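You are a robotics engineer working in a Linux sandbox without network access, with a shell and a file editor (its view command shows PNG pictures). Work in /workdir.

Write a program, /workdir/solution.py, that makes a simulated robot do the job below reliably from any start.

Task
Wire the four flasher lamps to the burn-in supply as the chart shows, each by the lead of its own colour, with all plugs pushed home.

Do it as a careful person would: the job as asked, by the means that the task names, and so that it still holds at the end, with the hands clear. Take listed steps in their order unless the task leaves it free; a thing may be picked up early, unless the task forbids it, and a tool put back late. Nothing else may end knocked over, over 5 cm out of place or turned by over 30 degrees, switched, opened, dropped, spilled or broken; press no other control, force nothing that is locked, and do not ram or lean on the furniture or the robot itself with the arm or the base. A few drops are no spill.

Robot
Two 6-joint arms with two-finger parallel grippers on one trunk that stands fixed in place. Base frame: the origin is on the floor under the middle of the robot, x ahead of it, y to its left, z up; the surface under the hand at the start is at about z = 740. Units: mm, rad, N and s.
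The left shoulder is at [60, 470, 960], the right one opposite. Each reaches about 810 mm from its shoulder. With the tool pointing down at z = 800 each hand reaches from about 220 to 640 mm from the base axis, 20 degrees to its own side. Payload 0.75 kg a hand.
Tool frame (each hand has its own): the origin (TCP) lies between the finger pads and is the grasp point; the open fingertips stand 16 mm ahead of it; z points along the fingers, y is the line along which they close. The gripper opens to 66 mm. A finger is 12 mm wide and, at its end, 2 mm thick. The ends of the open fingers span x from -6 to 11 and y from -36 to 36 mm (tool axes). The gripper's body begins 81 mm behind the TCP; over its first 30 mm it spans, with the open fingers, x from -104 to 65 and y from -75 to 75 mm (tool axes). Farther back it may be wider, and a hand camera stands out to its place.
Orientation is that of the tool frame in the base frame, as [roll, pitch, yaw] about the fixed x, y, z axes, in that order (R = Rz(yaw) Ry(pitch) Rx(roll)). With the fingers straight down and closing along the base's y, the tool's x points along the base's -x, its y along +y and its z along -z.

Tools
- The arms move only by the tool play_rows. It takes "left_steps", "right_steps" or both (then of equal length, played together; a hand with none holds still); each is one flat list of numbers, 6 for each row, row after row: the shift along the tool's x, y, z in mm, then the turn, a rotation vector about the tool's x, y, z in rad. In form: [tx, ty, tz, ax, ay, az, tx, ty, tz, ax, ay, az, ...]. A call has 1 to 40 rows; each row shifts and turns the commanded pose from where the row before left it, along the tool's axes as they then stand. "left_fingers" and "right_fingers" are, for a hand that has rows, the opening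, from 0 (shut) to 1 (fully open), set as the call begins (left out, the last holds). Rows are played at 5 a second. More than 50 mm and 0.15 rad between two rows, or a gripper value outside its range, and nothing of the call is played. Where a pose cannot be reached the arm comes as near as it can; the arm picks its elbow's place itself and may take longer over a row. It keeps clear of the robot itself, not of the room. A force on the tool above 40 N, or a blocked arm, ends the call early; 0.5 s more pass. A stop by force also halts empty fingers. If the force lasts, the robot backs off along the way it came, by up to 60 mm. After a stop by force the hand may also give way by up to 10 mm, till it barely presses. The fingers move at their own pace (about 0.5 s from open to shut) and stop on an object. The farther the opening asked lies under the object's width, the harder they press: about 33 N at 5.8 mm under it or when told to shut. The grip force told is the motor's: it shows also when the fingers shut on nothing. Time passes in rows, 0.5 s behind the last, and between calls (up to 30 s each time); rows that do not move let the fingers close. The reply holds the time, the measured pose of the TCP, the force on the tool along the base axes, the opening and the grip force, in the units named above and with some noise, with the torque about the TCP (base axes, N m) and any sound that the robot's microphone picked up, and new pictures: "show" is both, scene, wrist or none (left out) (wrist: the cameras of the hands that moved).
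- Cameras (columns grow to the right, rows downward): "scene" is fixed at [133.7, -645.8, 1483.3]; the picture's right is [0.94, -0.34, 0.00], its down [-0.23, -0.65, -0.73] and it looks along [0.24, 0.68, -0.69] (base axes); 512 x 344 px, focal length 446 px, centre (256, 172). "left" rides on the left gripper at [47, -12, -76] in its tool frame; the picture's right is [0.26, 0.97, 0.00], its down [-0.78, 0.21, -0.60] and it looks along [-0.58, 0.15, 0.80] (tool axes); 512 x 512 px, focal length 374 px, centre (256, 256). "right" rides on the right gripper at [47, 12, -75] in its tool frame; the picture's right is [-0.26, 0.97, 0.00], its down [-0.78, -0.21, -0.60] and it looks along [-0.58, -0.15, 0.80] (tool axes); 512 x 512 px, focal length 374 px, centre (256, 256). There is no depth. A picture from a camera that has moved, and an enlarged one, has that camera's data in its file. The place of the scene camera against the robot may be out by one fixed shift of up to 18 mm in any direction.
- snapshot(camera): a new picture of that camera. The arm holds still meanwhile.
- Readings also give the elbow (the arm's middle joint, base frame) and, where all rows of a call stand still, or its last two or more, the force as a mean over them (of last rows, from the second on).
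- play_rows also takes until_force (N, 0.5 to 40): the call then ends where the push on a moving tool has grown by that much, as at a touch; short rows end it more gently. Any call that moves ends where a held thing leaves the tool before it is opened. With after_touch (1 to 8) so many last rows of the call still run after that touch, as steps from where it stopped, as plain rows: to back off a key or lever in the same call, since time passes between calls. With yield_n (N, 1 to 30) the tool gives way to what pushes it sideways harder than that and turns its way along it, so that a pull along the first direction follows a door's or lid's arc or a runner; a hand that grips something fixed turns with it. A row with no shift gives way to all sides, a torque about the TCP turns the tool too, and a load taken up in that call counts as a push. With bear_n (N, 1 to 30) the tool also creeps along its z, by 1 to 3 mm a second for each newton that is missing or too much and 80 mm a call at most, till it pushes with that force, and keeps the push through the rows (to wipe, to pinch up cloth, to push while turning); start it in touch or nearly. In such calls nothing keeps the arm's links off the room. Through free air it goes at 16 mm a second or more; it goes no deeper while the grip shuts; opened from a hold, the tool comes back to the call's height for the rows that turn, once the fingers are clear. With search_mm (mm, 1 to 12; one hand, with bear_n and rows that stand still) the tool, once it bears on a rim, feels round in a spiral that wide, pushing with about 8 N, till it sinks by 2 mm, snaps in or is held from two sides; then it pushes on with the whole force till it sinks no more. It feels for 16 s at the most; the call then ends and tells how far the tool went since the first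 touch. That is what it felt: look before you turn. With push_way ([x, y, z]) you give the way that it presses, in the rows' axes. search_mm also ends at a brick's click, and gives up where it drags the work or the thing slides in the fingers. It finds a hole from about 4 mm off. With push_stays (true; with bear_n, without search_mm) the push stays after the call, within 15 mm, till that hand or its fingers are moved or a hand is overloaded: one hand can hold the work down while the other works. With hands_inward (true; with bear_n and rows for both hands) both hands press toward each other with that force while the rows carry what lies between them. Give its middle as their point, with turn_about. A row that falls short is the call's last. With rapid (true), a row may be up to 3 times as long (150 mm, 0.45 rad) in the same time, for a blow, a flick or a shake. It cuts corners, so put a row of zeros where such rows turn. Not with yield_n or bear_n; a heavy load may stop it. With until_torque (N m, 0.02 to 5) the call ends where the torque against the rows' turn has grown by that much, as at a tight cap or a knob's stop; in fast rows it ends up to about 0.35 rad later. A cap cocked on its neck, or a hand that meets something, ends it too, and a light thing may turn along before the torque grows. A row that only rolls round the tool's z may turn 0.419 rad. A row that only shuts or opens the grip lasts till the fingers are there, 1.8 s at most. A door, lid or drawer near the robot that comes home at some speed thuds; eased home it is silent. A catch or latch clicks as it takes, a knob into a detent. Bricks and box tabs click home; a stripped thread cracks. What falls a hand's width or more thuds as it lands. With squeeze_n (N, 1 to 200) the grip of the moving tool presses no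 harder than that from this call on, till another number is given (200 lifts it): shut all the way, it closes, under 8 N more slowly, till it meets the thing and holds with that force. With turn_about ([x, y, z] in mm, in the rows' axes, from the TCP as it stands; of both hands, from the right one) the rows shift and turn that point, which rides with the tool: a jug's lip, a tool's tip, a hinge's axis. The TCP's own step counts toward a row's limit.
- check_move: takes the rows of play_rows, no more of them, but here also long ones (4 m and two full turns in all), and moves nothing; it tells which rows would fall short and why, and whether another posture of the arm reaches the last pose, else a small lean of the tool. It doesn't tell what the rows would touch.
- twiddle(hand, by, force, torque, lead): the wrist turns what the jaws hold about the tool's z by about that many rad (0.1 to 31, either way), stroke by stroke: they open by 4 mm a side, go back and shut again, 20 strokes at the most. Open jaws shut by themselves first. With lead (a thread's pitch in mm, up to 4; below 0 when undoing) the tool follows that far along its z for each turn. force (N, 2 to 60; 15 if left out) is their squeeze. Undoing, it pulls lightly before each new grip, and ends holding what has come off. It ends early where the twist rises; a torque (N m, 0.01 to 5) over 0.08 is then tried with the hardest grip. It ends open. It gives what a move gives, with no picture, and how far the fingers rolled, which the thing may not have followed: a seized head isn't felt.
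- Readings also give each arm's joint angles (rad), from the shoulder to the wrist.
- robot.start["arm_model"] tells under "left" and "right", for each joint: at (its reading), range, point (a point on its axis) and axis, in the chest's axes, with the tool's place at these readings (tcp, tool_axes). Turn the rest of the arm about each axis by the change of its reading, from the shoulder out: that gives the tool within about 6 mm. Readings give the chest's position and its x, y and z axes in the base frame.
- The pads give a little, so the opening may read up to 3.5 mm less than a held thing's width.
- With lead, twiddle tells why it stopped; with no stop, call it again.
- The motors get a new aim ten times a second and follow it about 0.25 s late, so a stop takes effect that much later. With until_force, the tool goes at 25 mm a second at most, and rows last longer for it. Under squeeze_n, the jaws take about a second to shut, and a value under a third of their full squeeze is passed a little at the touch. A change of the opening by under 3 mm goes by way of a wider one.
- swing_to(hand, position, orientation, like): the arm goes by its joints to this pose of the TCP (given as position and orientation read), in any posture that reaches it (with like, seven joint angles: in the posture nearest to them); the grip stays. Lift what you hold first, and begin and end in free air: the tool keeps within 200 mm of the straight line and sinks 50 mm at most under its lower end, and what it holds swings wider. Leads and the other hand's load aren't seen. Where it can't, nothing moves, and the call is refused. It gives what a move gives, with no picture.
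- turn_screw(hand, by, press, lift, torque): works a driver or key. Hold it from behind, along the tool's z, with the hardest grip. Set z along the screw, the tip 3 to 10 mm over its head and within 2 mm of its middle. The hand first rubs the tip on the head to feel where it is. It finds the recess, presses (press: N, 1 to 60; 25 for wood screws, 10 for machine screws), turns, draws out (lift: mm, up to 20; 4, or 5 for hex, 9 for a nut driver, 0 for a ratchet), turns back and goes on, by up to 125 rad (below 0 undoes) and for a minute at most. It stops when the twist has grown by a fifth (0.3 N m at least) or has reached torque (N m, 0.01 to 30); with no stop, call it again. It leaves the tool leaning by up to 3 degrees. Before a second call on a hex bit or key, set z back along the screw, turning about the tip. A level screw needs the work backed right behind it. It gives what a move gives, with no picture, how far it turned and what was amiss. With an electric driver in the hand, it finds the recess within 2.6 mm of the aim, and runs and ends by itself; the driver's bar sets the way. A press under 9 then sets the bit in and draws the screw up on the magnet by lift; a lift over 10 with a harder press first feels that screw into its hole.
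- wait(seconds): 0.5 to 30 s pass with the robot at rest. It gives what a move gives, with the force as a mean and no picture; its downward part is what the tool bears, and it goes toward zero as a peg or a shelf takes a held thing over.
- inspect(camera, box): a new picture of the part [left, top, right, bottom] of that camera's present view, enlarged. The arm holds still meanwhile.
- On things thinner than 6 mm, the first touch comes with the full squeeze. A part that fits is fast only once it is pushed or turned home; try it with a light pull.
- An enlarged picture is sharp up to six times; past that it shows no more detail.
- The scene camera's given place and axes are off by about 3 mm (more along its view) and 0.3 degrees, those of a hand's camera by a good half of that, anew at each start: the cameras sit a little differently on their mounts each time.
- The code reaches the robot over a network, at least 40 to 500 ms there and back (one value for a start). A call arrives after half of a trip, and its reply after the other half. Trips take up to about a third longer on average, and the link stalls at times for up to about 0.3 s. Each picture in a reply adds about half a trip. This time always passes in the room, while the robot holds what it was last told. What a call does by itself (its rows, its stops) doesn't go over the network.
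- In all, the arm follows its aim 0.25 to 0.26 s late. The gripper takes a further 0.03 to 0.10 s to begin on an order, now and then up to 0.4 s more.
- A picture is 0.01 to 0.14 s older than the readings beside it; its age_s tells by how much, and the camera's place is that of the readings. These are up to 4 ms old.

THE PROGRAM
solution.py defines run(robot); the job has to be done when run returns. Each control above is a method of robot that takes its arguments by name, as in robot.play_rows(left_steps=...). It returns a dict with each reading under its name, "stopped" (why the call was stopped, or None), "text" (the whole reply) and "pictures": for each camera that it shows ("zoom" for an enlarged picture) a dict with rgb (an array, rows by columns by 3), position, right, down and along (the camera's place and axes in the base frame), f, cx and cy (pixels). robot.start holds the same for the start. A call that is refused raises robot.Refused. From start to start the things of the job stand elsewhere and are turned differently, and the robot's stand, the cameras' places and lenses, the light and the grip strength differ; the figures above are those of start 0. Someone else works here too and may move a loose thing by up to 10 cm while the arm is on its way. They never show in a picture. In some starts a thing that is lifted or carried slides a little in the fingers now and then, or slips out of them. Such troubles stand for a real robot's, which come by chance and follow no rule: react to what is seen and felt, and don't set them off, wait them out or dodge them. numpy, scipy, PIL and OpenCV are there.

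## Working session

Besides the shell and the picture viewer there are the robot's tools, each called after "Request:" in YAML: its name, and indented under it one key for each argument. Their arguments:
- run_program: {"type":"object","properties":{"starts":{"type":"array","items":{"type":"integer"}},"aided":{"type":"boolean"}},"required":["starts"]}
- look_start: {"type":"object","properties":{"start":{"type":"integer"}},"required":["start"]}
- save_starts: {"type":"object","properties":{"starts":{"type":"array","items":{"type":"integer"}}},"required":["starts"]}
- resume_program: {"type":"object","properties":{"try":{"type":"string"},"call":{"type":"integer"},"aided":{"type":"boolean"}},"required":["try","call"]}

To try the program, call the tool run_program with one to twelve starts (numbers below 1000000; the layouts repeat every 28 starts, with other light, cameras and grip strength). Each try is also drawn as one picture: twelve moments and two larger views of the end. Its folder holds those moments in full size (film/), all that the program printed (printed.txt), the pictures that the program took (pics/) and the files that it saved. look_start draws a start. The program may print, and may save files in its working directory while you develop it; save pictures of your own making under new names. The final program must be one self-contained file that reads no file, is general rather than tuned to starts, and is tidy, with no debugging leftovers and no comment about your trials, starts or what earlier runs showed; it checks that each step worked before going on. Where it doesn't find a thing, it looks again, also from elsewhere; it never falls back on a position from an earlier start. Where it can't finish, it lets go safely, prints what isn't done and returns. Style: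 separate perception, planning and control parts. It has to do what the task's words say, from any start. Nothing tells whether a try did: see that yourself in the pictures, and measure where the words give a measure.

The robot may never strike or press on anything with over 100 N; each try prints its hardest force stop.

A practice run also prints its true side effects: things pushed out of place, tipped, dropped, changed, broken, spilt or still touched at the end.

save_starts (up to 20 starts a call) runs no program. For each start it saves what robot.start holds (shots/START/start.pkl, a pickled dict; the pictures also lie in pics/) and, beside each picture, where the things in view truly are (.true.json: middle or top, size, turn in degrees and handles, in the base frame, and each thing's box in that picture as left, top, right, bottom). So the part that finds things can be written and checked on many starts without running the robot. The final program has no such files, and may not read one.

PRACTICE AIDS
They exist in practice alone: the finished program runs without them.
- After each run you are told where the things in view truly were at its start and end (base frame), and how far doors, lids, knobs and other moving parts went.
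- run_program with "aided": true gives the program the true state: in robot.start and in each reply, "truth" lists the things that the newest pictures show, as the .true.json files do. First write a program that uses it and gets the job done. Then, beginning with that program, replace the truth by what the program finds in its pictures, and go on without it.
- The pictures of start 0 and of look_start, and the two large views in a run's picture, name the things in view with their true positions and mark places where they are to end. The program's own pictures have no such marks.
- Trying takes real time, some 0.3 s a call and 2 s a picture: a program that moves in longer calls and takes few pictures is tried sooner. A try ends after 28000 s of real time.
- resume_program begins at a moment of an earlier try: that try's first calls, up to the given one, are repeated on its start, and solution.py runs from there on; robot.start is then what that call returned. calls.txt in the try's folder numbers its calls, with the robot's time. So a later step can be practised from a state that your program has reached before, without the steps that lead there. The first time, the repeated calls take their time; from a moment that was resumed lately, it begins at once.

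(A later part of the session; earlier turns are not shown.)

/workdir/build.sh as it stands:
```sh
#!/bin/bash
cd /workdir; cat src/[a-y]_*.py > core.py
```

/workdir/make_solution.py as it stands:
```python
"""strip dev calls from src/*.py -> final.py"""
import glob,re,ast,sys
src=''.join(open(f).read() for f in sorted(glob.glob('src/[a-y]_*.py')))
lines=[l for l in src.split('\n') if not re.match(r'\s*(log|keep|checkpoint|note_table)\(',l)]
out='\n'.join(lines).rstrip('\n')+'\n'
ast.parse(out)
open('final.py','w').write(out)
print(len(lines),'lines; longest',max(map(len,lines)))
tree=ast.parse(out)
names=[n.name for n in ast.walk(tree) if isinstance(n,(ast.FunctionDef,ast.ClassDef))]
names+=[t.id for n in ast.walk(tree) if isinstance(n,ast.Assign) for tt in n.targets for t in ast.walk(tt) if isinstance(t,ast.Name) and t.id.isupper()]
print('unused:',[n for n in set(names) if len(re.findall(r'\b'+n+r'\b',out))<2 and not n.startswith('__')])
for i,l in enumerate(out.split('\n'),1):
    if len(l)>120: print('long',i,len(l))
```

Request:
run_program:
  starts: [115,116,117,118,119,120,121,122,123,124,125,133]

```text
start 115: the program ran to its end; ended at 1270 s after 544 calls; force stops 1, the hardest at 40 N; side effects: none; picture: runs/032_start115/film.png
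truly, at the start (base frame, mm): blue lead middle [380.0, 185.0, 742.0]; blue plug middle [365.0, 62.0, 746.0], turned 79.0 degrees; yellow lead middle [456.0, 284.0, 742.0]; yellow plug middle [439.0, 162.0, 746.0], turned 102.0 degrees; yellow plug middle [483.0, 163.0, 746.0], turned 94.0 degrees; green lead middle [382.0, -114.0, 743.0]; green plug middle [308.0, -14.0, 746.0], turned -73.0 degrees; green plug middle [348.0, 3.0, 746.0], turned -143.0 degrees; red lead middle [447.0, -193.0, 743.0]; red plug middle [409.0, -76.0, 746.0], turned -38.0 degrees; red plug middle [436.0, -73.0, 746.0], turned -50.0 degrees; yellow fuse middle [439.0, 435.0, 760.0], turned 0.0 degrees; orange terminal plug middle [483.0, 435.0, 760.0], turned 90.0 degrees; buzzer middle [439.0, 481.0, 761.0], turned -90.0 degrees; parts holder middle [483.0, 458.0, 748.0], turned -90.0 degrees; relay middle [483.0, 481.0, 764.0], turned 90.0 degrees
truly, at the end (base frame, mm): blue lead middle [406.0, -127.0, 756.0]; blue plug middle [510.0, -250.0, 778.0], turned 147.0 degrees; blue plug middle [509.0, -17.0, 777.0], turned -103.0 degrees; yellow lead middle [411.0, -20.0, 758.0]; yellow plug middle [510.0, -155.0, 778.0], turned 152.0 degrees; yellow plug middle [510.0, 71.0, 778.0], turned -163.0 degrees; green lead middle [407.0, 57.0, 765.0]; green plug middle [510.0, 165.0, 778.0], turned -131.0 degrees; green plug middle [509.0, -61.0, 779.0], turned -91.0 degrees; red lead middle [436.0, 98.0, 762.0]; red plug middle [509.0, 259.0, 778.0], turned -90.0 degrees; red plug middle [510.0, 27.0, 778.0], turned 92.0 degrees; scrap tray middle [433.0, -450.0, 755.0], turned -90.0 degrees; parts holder middle [483.0, 458.0, 748.0], turned -90.0 degrees; thumb nut middle [448.0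, -582.0, 831.0], turned -90.0 degrees
Trying again, as the right arm was stopped: stopped in row 15 (right hand): the force on the tool passed its limit at 40 N (the readings are from after the stop); the commanded pose is now the measured one.
Pushing the plug in the red lead's socket on the supply home once more.
Pushing the plug in the blue lead's socket on the supply home once more.
All four lamps are wired, and all eight plugs are home.

start 116: the program ran to its end; ended at 984 s after 433 calls; force stops 0; side effects: none; picture: runs/032_start116/film.png
truly, at the start (base frame, mm): blue lead middle [345.0, 207.0, 742.0]; blue plug middle [321.0, 86.0, 746.0], turned 96.0 degrees; blue plug middle [365.0, 86.0, 746.0], turned 95.0 degrees; yellow lead middle [475.0, 162.0, 742.0]; yellow plug middle [416.0, 57.0, 746.0], turned 69.0 degrees; yellow plug middle [455.0, 38.0, 746.0], turned 63.0 degrees; green lead middle [372.0, -331.0, 743.0]; green plug middle [381.0, -216.0, 746.0], turned -85.0 degrees; green plug middle [425.0, -217.0, 746.0], turned 81.0 degrees; red lead middle [438.0, -170.0, 742.0]; red plug middle [414.0, -62.0, 746.0], turned -56.0 degrees; red plug middle [455.0, -44.0, 746.0], turned -104.0 degrees; yellow fuse middle [439.0, 385.0, 760.0], turned 0.0 degrees; orange terminal plug middle [483.0, 385.0, 760.0], turned 90.0 degrees; black knob middle [353.0, 415.0, 749.0], turned -90.0 degrees; timer card middle [525.0, 385.0, 769.0], turned -90.0 degrees
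truly, at the end (base frame, mm): blue lead middle [405.0, -187.0, 758.0]; blue plug middle [510.0, -300.0, 777.0], turned 105.0 degrees; blue plug middle [509.0, -68.0, 777.0], turned 95.0 degrees; yellow lead middle [404.0, -93.0, 757.0]; yellow plug middle [510.0, -205.0, 778.0], turned 49.0 degrees; yellow plug middle [510.0, 21.0, 778.0], turned 93.0 degrees; green lead middle [404.0, 9.0, 759.0]; green plug middle [510.0, 115.0, 778.0], turned -161.0 degrees; green plug middle [510.0, -111.0, 778.0], turned 25.0 degrees; red lead middle [409.0, 88.0, 757.0]; red plug middle [510.0, 210.0, 778.0], turned 90.0 degrees; red plug middle [510.0, -23.0, 778.0], turned -91.0 degrees; yellow fuse middle [439.0, 385.0, 760.0], turned 0.0 degrees; orange terminal plug middle [483.0, 385.0, 760.0], turned 90.0 degrees; relay middle [483.0, 431.0, 764.0], turned 90.0 degrees; timer card middle [525.0, 385.0, 769.0], turned -90.0 degrees
All four lamps are wired, and all eight plugs are home.

start 117: the program ran to its end; ended at 1313 s after 603 calls; force stops 0; side effects: none; picture: runs/032_start117/film.png
truly, at the start (base frame, mm): blue lead middle [246.0, 287.0, 742.0]; blue plug middle [232.0, 165.0, 746.0], turned 100.0 degrees; blue plug middle [276.0, 168.0, 746.0], turned 100.0 degrees; yellow lead middle [447.0, 332.0, 742.0]; yellow plug middle [387.0, 229.0, 746.0], turned 65.0 degrees; yellow plug middle [426.0, 208.0, 746.0], turned 61.0 degrees; green lead middle [340.0, -21.0, 742.0]; green plug middle [376.0, 97.0, 746.0], turned -114.0 degrees; green plug middle [415.0, 76.0, 746.0], turned -123.0 degrees; red lead middle [412.0, -201.0, 742.0]; red plug middle [376.0, -83.0, 746.0], turned -77.0 degrees; red plug middle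 [420.0, -78.0, 746.0], turned -88.0 degrees; scrap tray middle [383.0, -400.0, 755.0], turned -90.0 degrees
truly, at the end (base frame, mm): blue lead middle [356.0, -82.0, 756.0]; blue plug middle [460.0, -200.0, 778.0], turned -78.0 degrees; blue plug middle [460.0, 33.0, 777.0], turned -151.0 degrees; yellow lead middle [373.0, 11.0, 757.0]; yellow plug middle [460.0, 121.0, 778.0], turned -129.0 degrees; yellow plug middle [460.0, -105.0, 778.0], turned 91.0 degrees; green lead middle [390.0, 150.0, 771.0]; green plug middle [460.0, 215.0, 778.0], turned -96.0 degrees; green plug middle [460.0, -11.0, 778.0], turned -103.0 degrees; red lead middle [374.0, 192.0, 763.0]; red plug middle [459.0, 77.0, 778.0], turned -93.0 degrees; red plug middle [460.0, 310.0, 778.0], turned 90.0 degrees; scrap tray middle [383.0, -400.0, 755.0], turned -90.0 degrees; black knob middle [303.0, 515.0, 749.0], turned -90.0 degrees; buzzer middle [389.0, 531.0, 761.0], turned -90.0 degrees; parts holder middle [433.0, 508.0, 748.0], turned -90.0 degrees
Trying again, as something is in the way of the left hand.
Pushing the plug in the green lead's socket on the supply home once more.
Pushing the plug in the green lead's socket on the lamp home once more.
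Trying again, as another lead lies on the red one.
Pushing the plug in the green lead's socket on the lamp home once more.
Pushing the plug in the yellow lead's socket on the supply home once more.
All four lamps are wired, and all eight plugs are home.

start 118: the program ran to its end; ended at 1106 s after 505 calls; force stops 0; side effects: none; picture: runs/032_start118/film.png
truly, at the start (base frame, mm): blue lead middle [283.0, 346.0, 742.0]; blue plug middle [304.0, 224.0, 746.0], turned 119.0 degrees; blue plug middle [346.0, 240.0, 746.0], turned 119.0 degrees; yellow lead middle [440.0, 211.0, 742.0]; yellow plug middle [430.0, 88.0, 746.0], turned 105.0 degrees; yellow plug middle [473.0, 92.0, 746.0], turned 97.0 degrees; green lead middle [302.0, -88.0, 742.0]; green plug middle [300.0, 36.0, 746.0], turned -96.0 degrees; green plug middle [343.0, 29.0, 746.0], turned -105.0 degrees; red lead middle [399.0, -127.0, 742.0]; red plug middle [376.0, -6.0, 746.0], turned -84.0 degrees; red plug middle [420.0, -6.0, 746.0], turned -95.0 degrees; yellow fuse middle [439.0, 485.0, 760.0], turned 0.0 degrees; orange terminal plug middle [483.0, 485.0, 760.0], turned 90.0 degrees; timer card middle [525.0, 485.0, 769.0], turned -90.0 degrees; black knob middle [353.0, 515.0, 749.0], turned -90.0 degrees
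truly, at the end (base frame, mm): blue lead middle [407.0, -72.0, 757.0]; blue plug middle [510.0, -200.0, 778.0], turned 95.0 degrees; blue plug middle [509.0, 33.0, 777.0], turned 114.0 degrees; yellow lead middle [404.0, 10.0, 756.0]; yellow plug middle [510.0, -105.0, 778.0], turned 152.0 degrees; yellow plug middle [510.0, 121.0, 778.0], turned -124.0 degrees; green lead middle [404.0, 98.0, 758.0]; green plug middle [510.0, 215.0, 777.0], turned 175.0 degrees; green plug middle [510.0, -11.0, 778.0], turned 93.0 degrees; red lead middle [432.0, 151.0, 764.0]; red plug middle [510.0, 310.0, 778.0], turned -90.0 degrees; red plug middle [510.0, 77.0, 778.0], turned -91.0 degrees; scrap tray middle [433.0, -400.0, 755.0], turned -90.0 degrees; thumb nut middle [448.0, -532.0, 831.0], turned -90.0 degrees; timer card middle [525.0, 485.0, 769.0], turned -90.0 degrees; filter guard middle [448.0, -605.0, 830.0], turned -90.0 degrees
Trying again, as another lead lies on the blue one.
Trying again, as another lead lies on the blue one.
All four lamps are wired, and all eight plugs are home.

start 119: the program ran to its end; ended at 1518 s after 671 calls; force stops 0; side effects: none; picture: runs/032_start119/film.png
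truly, at the start (base frame, mm): blue lead middle [297.0, 122.0, 742.0]; blue plug middle [297.0, -2.0, 746.0], turned 107.0 degrees; blue plug middle [340.0, 6.0, 746.0], turned 107.0 degrees; yellow lead middle [401.0, 80.0, 742.0]; yellow plug middle [404.0, -43.0, 746.0], turned 111.0 degrees; yellow plug middle [447.0, -34.0, 746.0], turned 103.0 degrees; green lead middle [361.0, -272.0, 742.0]; green plug middle [320.0, -156.0, 746.0], turned -77.0 degrees; green plug middle [363.0, -149.0, 746.0], turned -87.0 degrees; red lead middle [444.0, -297.0, 742.0]; red plug middle [430.0, -174.0, 746.0], turned -88.0 degrees; red plug middle [474.0, -177.0, 746.0], turned -99.0 degrees; black knob middle [353.0, 415.0, 749.0], turned -90.0 degrees; timer card middle [525.0, 385.0, 769.0], turned -90.0 degrees; scrap tray middle [433.0, -500.0, 755.0], turned -90.0 degrees; parts holder middle [483.0, 408.0, 748.0], turned -90.0 degrees
truly, at the end (base frame, mm): blue lead middle [410.0, -166.0, 758.0]; blue plug middle [509.0, -300.0, 778.0], turned 97.0 degrees; blue plug middle [510.0, -67.0, 778.0], turned -93.0 degrees; yellow lead middle [458.0, -48.0, 766.0]; yellow plug middle [510.0, -205.0, 778.0], turned -146.0 degrees; yellow plug middle [509.0, 21.0, 777.0], turned 108.0 degrees; green lead middle [405.0, 0.0, 759.0]; green plug middle [510.0, 115.0, 778.0], turned -177.0 degrees; green plug middle [510.0, -111.0, 778.0], turned -91.0 degrees; red lead middle [478.0, 70.0, 769.0]; red plug middle [509.0, 209.0, 778.0], turned -95.0 degrees; red plug middle [510.0, -23.0, 778.0], turned -94.0 degrees; black knob middle [353.0, 415.0, 749.0], turned -90.0 degrees; buzzer middle [439.0, 431.0, 761.0], turned -90.0 degrees; orange terminal plug middle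 [483.0, 385.0, 760.0], turned 90.0 degrees; relay middle [483.0, 431.0, 764.0], turned 90.0 degrees
Trying again, as the fingers shut to 2.8 mm, which is not the red lead alone.
Trying again, as the red lead is not where it was seen.
Trying again, as another lead lies on the red one.
Trying again, as something is in the way of the right hand.
Pushing the plug in the yellow lead's socket on the supply home once more.
The plug has come out of the yellow lead's socket on the supply.
Pushing the plug in the yellow lead's socket on the lamp home once more.
All four lamps are wired, and all eight plugs are home.

start 120: the program ran to its end; ended at 973 s after 481 calls; force stops 0; side effects: none; picture: runs/032_start120/film.png
truly, at the start (base frame, mm): blue lead middle [338.0, 316.0, 742.0]; blue plug middle [294.0, 201.0, 746.0], turned 86.0 degrees; blue plug middle [337.0, 193.0, 746.0], turned 86.0 degrees; yellow lead middle [440.0, 299.0, 742.0]; yellow plug middle [424.0, 176.0, 746.0], turned 103.0 degrees; yellow plug middle [468.0, 179.0, 746.0], turned 94.0 degrees; green lead middle [312.0, -256.0, 742.0]; green plug middle [318.0, -133.0, 746.0], turned -100.0 degrees; green plug middle [361.0, -143.0, 746.0], turned -117.0 degrees; red lead middle [382.0, -88.0, 742.0]; red plug middle [354.0, 36.0, 746.0], turned -90.0 degrees; red plug middle [397.0, 26.0, 746.0], turned -107.0 degrees; yellow fuse middle [439.0, 485.0, 760.0], turned 0.0 degrees; orange terminal plug middle [483.0, 485.0, 760.0], turned 90.0 degrees; timer card middle [525.0, 485.0, 769.0], turned -90.0 degrees; buzzer middle [439.0, 531.0, 761.0], turned -90.0 degrees
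truly, at the end (base frame, mm): blue lead middle [449.0, -45.0, 777.0]; blue plug middle [509.0, 33.0, 779.0], turned 86.0 degrees; blue plug middle [510.0, -200.0, 778.0], turned -90.0 degrees; yellow lead middle [420.0, -4.0, 759.0]; yellow plug middle [510.0, -105.0, 778.0], turned 163.0 degrees; yellow plug middle [509.0, 120.0, 778.0], turned -121.0 degrees; green lead middle [428.0, 91.0, 767.0]; green plug middle [510.0, 215.0, 778.0], turned -137.0 degrees; green plug middle [509.0, -11.0, 777.0], turned -96.0 degrees; red lead middle [454.0, 140.0, 770.0]; red plug middle [510.0, 309.0, 778.0], turned -89.0 degrees; red plug middle [510.0, 77.0, 778.0], turned -92.0 degrees; scrap tray middle [433.0, -400.0, 755.0], turned -90.0 degrees; parts holder middle [483.0, 508.0, 748.0], turned -90.0 degrees
The plug has come out of the blue lead's socket on the lamp.
All four lamps are wired, and all eight plugs are home.

start 121: the program ran to its end; ended at 874 s after 386 calls; force stops 0; side effects: none; picture: runs/032_start121/film.png
truly, at the start (base frame, mm): blue lead middle [308.0, 99.0, 742.0]; blue plug middle [298.0, -24.0, 746.0], turned 102.0 degrees; blue plug middle [341.0, -20.0, 746.0], turned 102.0 degrees; yellow lead middle [447.0, 210.0, 742.0]; yellow plug middle [403.0, 95.0, 746.0], turned 89.0 degrees; yellow plug middle [446.0, 87.0, 746.0], turned 81.0 degrees; green lead middle [310.0, -277.0, 742.0]; green plug middle [318.0, -154.0, 746.0], turned -101.0 degrees; green plug middle [361.0, -165.0, 746.0], turned -110.0 degrees; red lead middle [395.0, -169.0, 742.0]; red plug middle [396.0, -43.0, 746.0], turned -100.0 degrees; red plug middle [438.0, -57.0, 746.0], turned -108.0 degrees; yellow fuse middle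 [439.0, 385.0, 760.0], turned 0.0 degrees; buzzer middle [439.0, 431.0, 761.0], turned -90.0 degrees; parts holder middle [483.0, 408.0, 748.0], turned -90.0 degrees; relay middle [483.0, 431.0, 764.0], turned 90.0 degrees
truly, at the end (base frame, mm): blue lead middle [407.0, -186.0, 764.0]; blue plug middle [510.0, -300.0, 778.0], turned 101.0 degrees; blue plug middle [510.0, -67.0, 778.0], turned -178.0 degrees; yellow lead middle [404.0, -89.0, 758.0]; yellow plug middle [510.0, -205.0, 778.0], turned -154.0 degrees; yellow plug middle [510.0, 21.0, 777.0], turned 100.0 degrees; green lead middle [403.0, 2.0, 759.0]; green plug middle [510.0, 115.0, 778.0], turned -171.0 degrees; green plug middle [510.0, -111.0, 778.0], turned 158.0 degrees; red lead middle [405.0, 88.0, 758.0]; red plug middle [510.0, 210.0, 778.0], turned -180.0 degrees; red plug middle [510.0, -23.0, 778.0], turned -91.0 degrees; relay middle [483.0, 431.0, 764.0], turned 90.0 degrees; parts holder middle [483.0, 408.0, 748.0], turned -90.0 degrees; scrap tray middle [433.0, -500.0, 755.0], turned -90.0 degrees
All four lamps are wired, and all eight plugs are home.

start 122: the program ran to its end; ended at 811 s after 386 calls; force stops 0; side effects: none; picture: runs/032_start122/film.png
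truly, at the start (base frame, mm): blue lead middle [326.0, 328.0, 742.0]; blue plug middle [293.0, 209.0, 746.0], turned 88.0 degrees; blue plug middle [337.0, 205.0, 746.0], turned 116.0 degrees; yellow lead middle [393.0, 289.0, 742.0]; yellow plug middle [401.0, 165.0, 746.0], turned 109.0 degrees; yellow plug middle [443.0, 177.0, 746.0], turned 117.0 degrees; green lead middle [363.0, -200.0, 742.0]; green plug middle [298.0, -96.0, 746.0], turned -65.0 degrees; green plug middle [338.0, -79.0, 746.0], turned -74.0 degrees; red lead middle [409.0, -90.0, 742.0]; red plug middle [427.0, 35.0, 746.0], turned -113.0 degrees; red plug middle [462.0, 9.0, 746.0], turned -137.0 degrees; yellow fuse middle [439.0, 485.0, 760.0], turned 0.0 degrees; orange terminal plug middle [483.0, 485.0, 760.0], turned 90.0 degrees; timer card middle [525.0, 485.0, 769.0], turned -90.0 degrees; scrap tray middle [433.0, -400.0, 755.0], turned -90.0 degrees
truly, at the end (base frame, mm): blue lead middle [407.0, -90.0, 760.0]; blue plug middle [510.0, -200.0, 778.0], turned 166.0 degrees; blue plug middle [510.0, 33.0, 778.0], turned 86.0 degrees; yellow lead middle [424.0, 45.0, 759.0]; yellow plug middle [510.0, -105.0, 778.0], turned 160.0 degrees; yellow plug middle [510.0, 121.0, 778.0], turned -179.0 degrees; green lead middle [404.0, 101.0, 758.0]; green plug middle [510.0, 215.0, 778.0], turned -159.0 degrees; green plug middle [509.0, -11.0, 778.0], turned 85.0 degrees; red lead middle [427.0, 153.0, 762.0]; red plug middle [510.0, 310.0, 778.0], turned -103.0 degrees; red plug middle [509.0, 77.0, 778.0], turned -90.0 degrees; scrap tray middle [433.0, -400.0, 755.0], turned -90.0 degrees; black knob middle [353.0, 515.0, 749.0], turned -90.0 degrees; orange terminal plug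 middle [483.0, 485.0, 760.0], turned 90.0 degrees; buzzer middle [439.0, 531.0, 761.0], turned -90.0 degrees
All four lamps are wired, and all eight plugs are home.

start 123: the program ran to its end; ended at 1311 s after 606 calls; force stops 0; side effects: none; picture: runs/032_start123/film.png
truly, at the start (base frame, mm): blue lead middle [402.0, 92.0, 742.0]; blue plug middle [317.0, 4.0, 746.0], turned 62.0 degrees; blue plug middle [353.0, -21.0, 746.0], turned 63.0 degrees; yellow lead middle [479.0, 211.0, 743.0]; yellow plug middle [417.0, 112.0, 746.0], turned 60.0 degrees; yellow plug middle [454.0, 88.0, 746.0], turned 58.0 degrees; green lead middle [291.0, -233.0, 742.0]; green plug middle [296.0, -110.0, 746.0], turned -99.0 degrees; green plug middle [339.0, -120.0, 746.0], turned -109.0 degrees; red lead middle [452.0, -248.0, 742.0]; red plug middle [402.0, -135.0, 746.0], turned -70.0 degrees; red plug middle [444.0, -125.0, 746.0], turned -81.0 degrees; scrap tray middle [433.0, -500.0, 755.0], turned -90.0 degrees; yellow fuse middle [439.0, 385.0, 760.0], turned 0.0 degrees; orange terminal plug middle [483.0, 385.0, 760.0], turned 90.0 degrees; black knob middle [353.0, 415.0, 749.0], turned -90.0 degrees
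truly, at the end (base frame, mm): blue lead middle [408.0, -186.0, 759.0]; blue plug middle [510.0, -300.0, 778.0], turned 95.0 degrees; blue plug middle [510.0, -67.0, 778.0], turned -92.0 degrees; yellow lead middle [405.0, -92.0, 758.0]; yellow plug middle [510.0, -205.0, 778.0], turned -151.0 degrees; yellow plug middle [510.0, 21.0, 778.0], turned 91.0 degrees; green lead middle [405.0, -4.0, 760.0]; green plug middle [510.0, 115.0, 778.0], turned 116.0 degrees; green plug middle [510.0, -111.0, 778.0], turned 90.0 degrees; red lead middle [409.0, 75.0, 758.0]; red plug middle [510.0, 210.0, 778.0], turned 131.0 degrees; red plug middle [510.0, -23.0, 778.0], turned -89.0 degrees; orange terminal plug middle [483.0, 385.0, 760.0], turned 90.0 degrees; relay middle [483.0, 431.0, 764.0], turned 90.0 degrees; timer card middle [525.0, 385.0, 769.0], turned -90.0 degrees; parts holder middle [483.0, 408.0, 748.0], turned -90.0 degrees
The plug has come out of the yellow lead's socket on the supply.
Trying again, as another lead lies on the yellow one.
Pushing the plug in the yellow lead's socket on the lamp home once more.
All four lamps are wired, and all eight plugs are home.

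start 124: the program ran to its end; ended at 1426 s after 603 calls; force stops 0; side effects: none; picture: runs/032_start124/film.png
truly, at the start (base frame, mm): blue lead middle [326.0, 240.0, 742.0]; blue plug middle [339.0, 118.0, 746.0], turned 113.0 degrees; blue plug middle [381.0, 130.0, 746.0], turned 116.0 degrees; yellow lead middle [416.0, 139.0, 742.0]; yellow plug middle [364.0, 26.0, 746.0], turned 80.0 degrees; yellow plug middle [407.0, 17.0, 746.0], turned 74.0 degrees; green lead middle [287.0, -184.0, 742.0]; green plug middle [279.0, -60.0, 746.0], turned -93.0 degrees; green plug middle [323.0, -65.0, 746.0], turned -103.0 degrees; red lead middle [416.0, -212.0, 742.0]; red plug middle [455.0, -95.0, 746.0], turned -113.0 degrees; red plug middle [494.0, -116.0, 746.0], turned -124.0 degrees; yellow fuse middle [439.0, 435.0, 760.0], turned 0.0 degrees; scrap tray middle [433.0, -450.0, 755.0], turned -90.0 degrees; timer card middle [525.0, 435.0, 769.0], turned -90.0 degrees
truly, at the end (base frame, mm): blue lead middle [405.0, -134.0, 756.0]; blue plug middle [509.0, -250.0, 777.0], turned 110.0 degrees; blue plug middle [509.0, -17.0, 777.0], turned -106.0 degrees; yellow lead middle [405.0, -39.0, 757.0]; yellow plug middle [510.0, -155.0, 778.0], turned 173.0 degrees; yellow plug middle [510.0, 71.0, 778.0], turned -116.0 degrees; green lead middle [412.0, 60.0, 764.0]; green plug middle [510.0, 165.0, 778.0], turned 152.0 degrees; green plug middle [510.0, -61.0, 778.0], turned -91.0 degrees; red lead middle [407.0, 146.0, 759.0]; red plug middle [510.0, 27.0, 778.0], turned 89.0 degrees; red plug middle [509.0, 260.0, 777.0], turned 68.0 degrees; scrap tray middle [433.0, -450.0, 755.0], turned -90.0 degrees; thumb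 nut middle [448.0, -582.0, 831.0], turned -90.0 degrees
Trying again, as something is in the way of the right hand.
Trying again, as something is in the way of the right hand.
Trying again, as something is in the way of the right hand.
Trying again, as another lead lies on the blue one.
Trying again, as the fingers shut to 0.1 mm, which is not the green lead alone.
All four lamps are wired, and all eight plugs are home.

start 125: the program ran to its end; ended at 809 s after 389 calls; force stops 0; side effects: none; picture: runs/032_start125/film.png
truly, at the start (base frame, mm): blue lead middle [399.0, 259.0, 742.0]; blue plug middle [332.0, 156.0, 746.0], turned 71.0 degrees; blue plug middle [373.0, 139.0, 746.0], turned 74.0 degrees; yellow lead middle [393.0, 128.0, 743.0]; yellow plug middle [395.0, 7.0, 746.0], turned 100.0 degrees; yellow plug middle [438.0, 14.0, 746.0], turned 103.0 degrees; green lead middle [351.0, -97.0, 742.0]; green plug middle [304.0, 4.0, 746.0], turned -44.0 degrees; green plug middle [340.0, 29.0, 746.0], turned -66.0 degrees; red lead middle [394.0, -202.0, 742.0]; red plug middle [414.0, -80.0, 746.0], turned -105.0 degrees; red plug middle [456.0, -95.0, 746.0], turned -114.0 degrees; yellow fuse middle [439.0, 435.0, 760.0], turned 0.0 degrees; black knob middle [353.0, 465.0, 749.0], turned -90.0 degrees; timer card middle [525.0, 435.0, 769.0], turned -90.0 degrees; buzzer middle [439.0, 481.0, 761.0], turned -90.0 degrees
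truly, at the end (base frame, mm): blue lead middle [405.0, -133.0, 758.0]; blue plug middle [510.0, -250.0, 777.0], turned 105.0 degrees; blue plug middle [510.0, -17.0, 778.0], turned -97.0 degrees; yellow lead middle [430.0, 1.0, 761.0]; yellow plug middle [510.0, -155.0, 778.0], turned -105.0 degrees; yellow plug middle [510.0, 71.0, 777.0], turned -168.0 degrees; green lead middle [404.0, 57.0, 758.0]; green plug middle [510.0, 164.0, 778.0], turned 179.0 degrees; green plug middle [510.0, -61.0, 778.0], turned -174.0 degrees; red lead middle [424.0, 109.0, 759.0]; red plug middle [509.0, 260.0, 778.0], turned 73.0 degrees; red plug middle [510.0, 27.0, 778.0], turned -93.0 degrees; black knob middle [353.0, 465.0, 749.0], turned -90.0 degrees; scrap tray middle [433.0, -450.0, 755.0], turned -90.0 degrees; parts holder middle [483.0, 458.0, 748.0], turned -90.0 degrees
All four lamps are wired, and all eight plugs are home.

start 133: the program ran to its end; ended at 869 s after 437 calls; force stops 0; side effects: none; picture: runs/032_start133/film.png
truly, at the start (base frame, mm): blue lead middle [318.0, 78.0, 742.0]; blue plug middle [272.0, -36.0, 746.0], turned 85.0 degrees; blue plug middle [315.0, -45.0, 746.0], turned 85.0 degrees; yellow lead middle [389.0, 95.0, 742.0]; yellow plug middle [371.0, -27.0, 746.0], turned 102.0 degrees; yellow plug middle [415.0, -25.0, 746.0], turned 93.0 degrees; green lead middle [283.0, -340.0, 742.0]; green plug middle [267.0, -228.0, 746.0], turned -67.0 degrees; green plug middle [309.0, -217.0, 746.0], turned -83.0 degrees; red lead middle [379.0, -245.0, 742.0]; red plug middle [411.0, -126.0, 746.0], turned -109.0 degrees; red plug middle [451.0, -145.0, 746.0], turned -121.0 degrees; scrap tray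 middle [383.0, -500.0, 755.0], turned -90.0 degrees; orange terminal plug middle [433.0, 385.0, 760.0], turned 90.0 degrees; wiring chart middle [717.0, -136.0, 873.0], turned -97.0 degrees; timer card middle [475.0, 385.0, 769.0], turned -90.0 degrees
truly, at the end (base frame, mm): blue lead middle [355.0, -184.0, 758.0]; blue plug middle [460.0, -300.0, 778.0], turned 97.0 degrees; blue plug middle [460.0, -67.0, 778.0], turned -51.0 degrees; yellow lead middle [355.0, -89.0, 755.0]; yellow plug middle [460.0, -205.0, 778.0], turned 94.0 degrees; yellow plug middle [459.0, 21.0, 777.0], turned 178.0 degrees; green lead middle [355.0, 10.0, 757.0]; green plug middle [460.0, 115.0, 778.0], turned -92.0 degrees; green plug middle [460.0, -111.0, 777.0], turned -170.0 degrees; red lead middle [355.0, 90.0, 756.0]; red plug middle [459.0, 210.0, 777.0], turned 178.0 degrees; red plug middle [460.0, -23.0, 778.0], turned -165.0 degrees; orange terminal plug middle [433.0, 385.0, 760.0], turned 90.0 degrees; buzzer middle [389.0, 431.0, 761.0], turned -90.0 degrees; black knob middle [303.0, 415.0, 749.0], turned -90.0 degrees; timer card middle [475.0, 385.0, 769.0], turned -90.0 degrees
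All four lamps are wired, and all eight plugs are home.
```

```bash
cd /workdir && ./build.sh && python make_solution.py && wc -l final.py && ls runs | tail -5 && grep -nE "STOP|BLOCKED|eased" runs/032*/log.txt | head -30
```

```text
2060 lines; longest 120
unused: []
2059 final.py
032_start122
032_start123
032_start124
032_start125
032_start133
runs/032_start115/log.txt:137:eased [-1.1  0.7  2.2] [-1.1 -0.6 -0.3]
runs/032_start115/log.txt:204:eased [0.4 1.8 2.5] [2.5 3.1 0.3]
runs/032_start115/log.txt:207:STOP [-76.  -41.3  85. ] [ 4.5  2.6 -4.9] 10.9
runs/032_start116/log.txt:12:eased [-0.2  0.1  2.8] [-1.5 -1.   1.1]
runs/032_start116/log.txt:66:eased [-0.9  0.2  3.7] [-0.9  0.6  1.3]
runs/032_start116/log.txt:95:eased [-1.1 -1.   2.4] [ 4.   6.7 -0.7]
runs/032_start117/log.txt:131:BLOCKED [ -4.1 -15.5   3.4] [-2.4 -9.3  1.6]
runs/032_start118/log.txt:22:eased [-0.6 -0.   4.2] [-1.   1.9  1.1]
runs/032_start118/log.txt:51:eased [0.9 0.2 2.1] [-1.1  2.6  4.4]
runs/032_start118/log.txt:196:eased [-0.2  0.6  3.1] [-1.9  3.7 -0.3]
runs/032_start118/log.txt:223:eased [0.2 2.2 3.1] [ 0.7 -0.8 -0.7]
runs/032_start119/log.txt:12:eased [ 1.3 -0.8  2.8] [ 2.9 -2.2 -1.4]
runs/032_start119/log.txt:77:eased [ 1.  -1.5  3.4] [0.  0.4 1. ]
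runs/032_start119/log.txt:244:BLOCKED [ 6.8 -0.2  8.3] [-2.2 -6.5  9.6]
runs/032_start120/log.txt:12:eased [-0.9 -0.5  3.2] [-2.1  0.7  0.4]
runs/032_start121/log.txt:56:eased [-1.6 -1.4  4. ] [-0.9  0.1  1.8]
runs/032_start121/log.txt:75:eased [-1.3 -0.1  3.1] [-1.8 -0.1  1.4]
runs/032_start122/log.txt:82:eased [ 0.8 -0.8  3.7] [-0.9 -2.6 -0.2]
runs/032_start122/log.txt:175:eased [1.3 2.  3.1] [-1.1 -1.5  2.8]
runs/032_start123/log.txt:12:eased [-0.4 -0.3  2.9] [1.2 0.4 1.8]
runs/032_start123/log.txt:167:eased [1.3 0.9 5.5] [-2.2 -2.8  2.8]
runs/032_start124/log.txt:11:eased [-1.5 -0.6  2.6] [-0.1  0.1  0.1]
runs/032_start124/log.txt:20:BLOCKED [ 1.6  4.3 11. ] [-10.2  -9.1  19.4]
runs/032_start124/log.txt:29:BLOCKED [ 1.3  2.8 10.5] [-7.9 -7.4 18.1]
runs/032_start124/log.txt:38:BLOCKED [ 0.8  3.4 11.1] [-8.1 -8.1 18.5]
runs/032_start124/log.txt:48:eased [-0.6 -1.1  2.7] [-0.8 -1.4 -0.7]
runs/032_start124/log.txt:184:eased [-0.1  1.4  2.6] [-1.2 -0.9  0.2]
runs/032_start124/log.txt:201:eased [-0.   0.3  3.8] [-2.5 -3.4 -0.1]
runs/032_start125/log.txt:39:eased [1.  0.1 3. ] [ 0.7  0.  -1.2]
runs/032_start125/log.txt:177:eased [2.4 1.3 4.9] [-2.2 -3.8  4.1]
```

```bash
cd /workdir && grep -n "STOP" src/*.py hooks.py; sed -n 190,225p runs/032_start115/log.txt; tail -20 runs/032_start115/printed.txt; ls runs/032_start115
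```

```text
src/m_arm.py:91:            log('STOP', self.pose.p, self.force, self.width)
   push 10 [6.4 0.1 0.2] -15 None
   push 13 [10.5  0.4  0.5] -16 snap
   push -4 [ 9.5 -0.4  0.6] 6 None
   push 15 [10.4  0.3  0.7] -23 None
   push 0 [10.1 -0.4  0.7] 1 None
depths rs -0.5(0.3) yl 1.6(0.3) ys -0.2(0.7) rl 1.6(0.1) bl 1.7(0.1) bs -0.6(0.2) gl 1.5(0.0)
overlaps {'r<y': 13, 'y<r': 17, 'g<r': 4, 'g<y': 22, 'b<r': 13, 'b<y': 12, 'b<g': 25}
tasks [(2.5, 'g', -77, 's')]
== k36 call 417 t 1294 g(-77,23,88|0.93)
MOVE green [-77.4  23.4   5.3] ('green', 'body', 'right') 2.0 -> supply cost 2.3
hover 0.86 [-0.7  0.3 -0.1] 5.12 [0.2 0.8 0. ]
room [17.  22.5] 0.0
again [-0.3  1.   2.3] [ 0.3 -0.9  6.2]
miss [-0.1  1.   2.1] 0.0 [0.4 0.5 8.6]
eased [0.4 1.8 2.5] [2.5 3.1 0.3]
grip 11.0 [1.4 1.1 0. ] [-0.   1.3  2.4]
   !! 427 {'stopped in row 15 (right hand)': 'the force on the tool passed its limit at 40 N (the readings are from after the stop); the commanded pose is now the measured one'}
STOP [-76.  -41.3  85. ] [ 4.5  2.6 -4.9] 10.9
PRINT Trying again, as the right arm was stopped: stopped in row 15 (right hand): the force on the tool passed its limit at 40 N (the readings are from after the stop); the commanded pose is now the measured one.
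depths rs -3.2(3.1) yl 1.1(0.7) ys 0.3(0.2) rl 1.0(0.6) bl 1.7(0.1) bs -3.3(2.9) gl 1.4(0.1)
== k38 call 444 t 1411 g(-53,12,62|0.65)
PRINT Pushing the plug in the red lead's socket on the supply home once more.
   push 6 [ 5.3 -0.8 -0.8] -15 None
   push 10 [ 7.9  0.  -1. ] -15 None
   push 13 [ 9.1  0.3 -1.6] -24 None
   push 17 [13.7  0.7 -0.4] -21 None
   push -4 [12.8 -0.1  0. ] 10 None
   push 15 [13.7  0.7 -0.6] -23 None
   push 0 [13.4 -0.3 -0.4] 0 None
depths rs -0.5(0.0) yl 1.5(0.3) ys -0.4(1.0) rl 1.2(0.5) bl 1.8(0.1) bs -3.1(2.7) gl 1.3(0.2)
== k39 call 467 t 1469 g(-52,11,60|0.76)
PRINT Pushing the plug in the blue lead's socket on the supply home once more.
   push 6 [ 5.7 -0.3 -2.4] -12 None
   push 10 [ 8.1  0.2 -2.4] -16 None
   push 13 [ 8.4  0.6 -2.6] -20 None
   push 17 [ 9.6  0.6 -2.9] -29 None
Trying again, as the right arm was stopped: stopped in row 15 (right hand): the force on the tool passed its limit at 40 N (the readings are from after the stop); the commanded pose is now the measured one.
Pushing the plug in the red lead's socket on the supply home once more.
Pushing the plug in the blue lead's socket on the supply home once more.
All four lamps are wired, and all eight plugs are home.
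calls.txt
ck_111.pkl
ck_144.pkl
ck_177.pkl
ck_198.pkl
ck_231.pkl
ck_252.pkl
ck_28.pkl
ck_285.pkl
ck_307.pkl
ck_329.pkl
ck_36.pkl
ck_363.pkl
ck_384.pkl
ck_417.pkl
ck_444.pkl
ck_467.pkl
ck_490.pkl
ck_511.pkl
ck_544.pkl
ck_69.pkl
ck_90.pkl
film
film.png
k001_table.jpg
k001_table.pkl
k002_hover.jpg
k002_hover.pkl
k003_sight.jpg
k003_sight.pkl
k004_table.jpg
k004_table.pkl
k005_hover.jpg
k005_hover.pkl
k006_table.jpg
k006_table.pkl
k007_hover.jpg
k007_hover.pkl
k008_table.jpg
k008_table.pkl
k009_hover.jpg
k009_hover.pkl
k010_sight.jpg
k010_sight.pkl
k011_table.jpg
k011_table.pkl
k012_hover.jpg
k012_hover.pkl
k013_sight.jpg
k013_sight.pkl
k014_table.jpg
k014_table.pkl
k015_hover.jpg
k015_hover.pkl
k016_table.jpg
k016_table.pkl
k017_hover.jpg
k017_hover.pkl
k018_sight.jpg
k018_sight.pkl
k019_table.jpg
k019_table.pkl
k020_hover.jpg
k020_hover.pkl
k021_table.jpg
k021_table.pkl
k022_hover.jpg
k022_hover.pkl
k023_sight.jpg
k023_sight.pkl
k024_table.jpg
k024_table.pkl
k025_hover.jpg
k025_hover.pkl
k026_table.jpg
k026_table.pkl
k027_hover.jpg
k027_hover.pkl
k028_table.jpg
k028_table.pkl
k029_hover.jpg
k029_hover.pkl
k030_sight.jpg
k030_sight.pkl
k031_table.jpg
k031_table.pkl
k032_hover.jpg
k032_hover.pkl
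k033_table.jpg
k033_table.pkl
k034_hover.jpg
k034_hover.pkl
k035_sight.jpg
k035_sight.pkl
k036_table.jpg
k036_table.pkl
k037_hover.jpg
k037_hover.pkl
k038_table.jpg
k038_table.pkl
k039_table.jpg
k039_table.pkl
k040_table.jpg
k040_table.pkl
k041_hover.jpg
k041_hover.pkl
k042_table.jpg
k042_table.pkl
k043_hover.jpg
k043_hover.pkl
k044_sight.jpg
k044_sight.pkl
k045_table.jpg
k045_table.pkl
log.txt
pics
printed.txt
solution.py
times.txt
```

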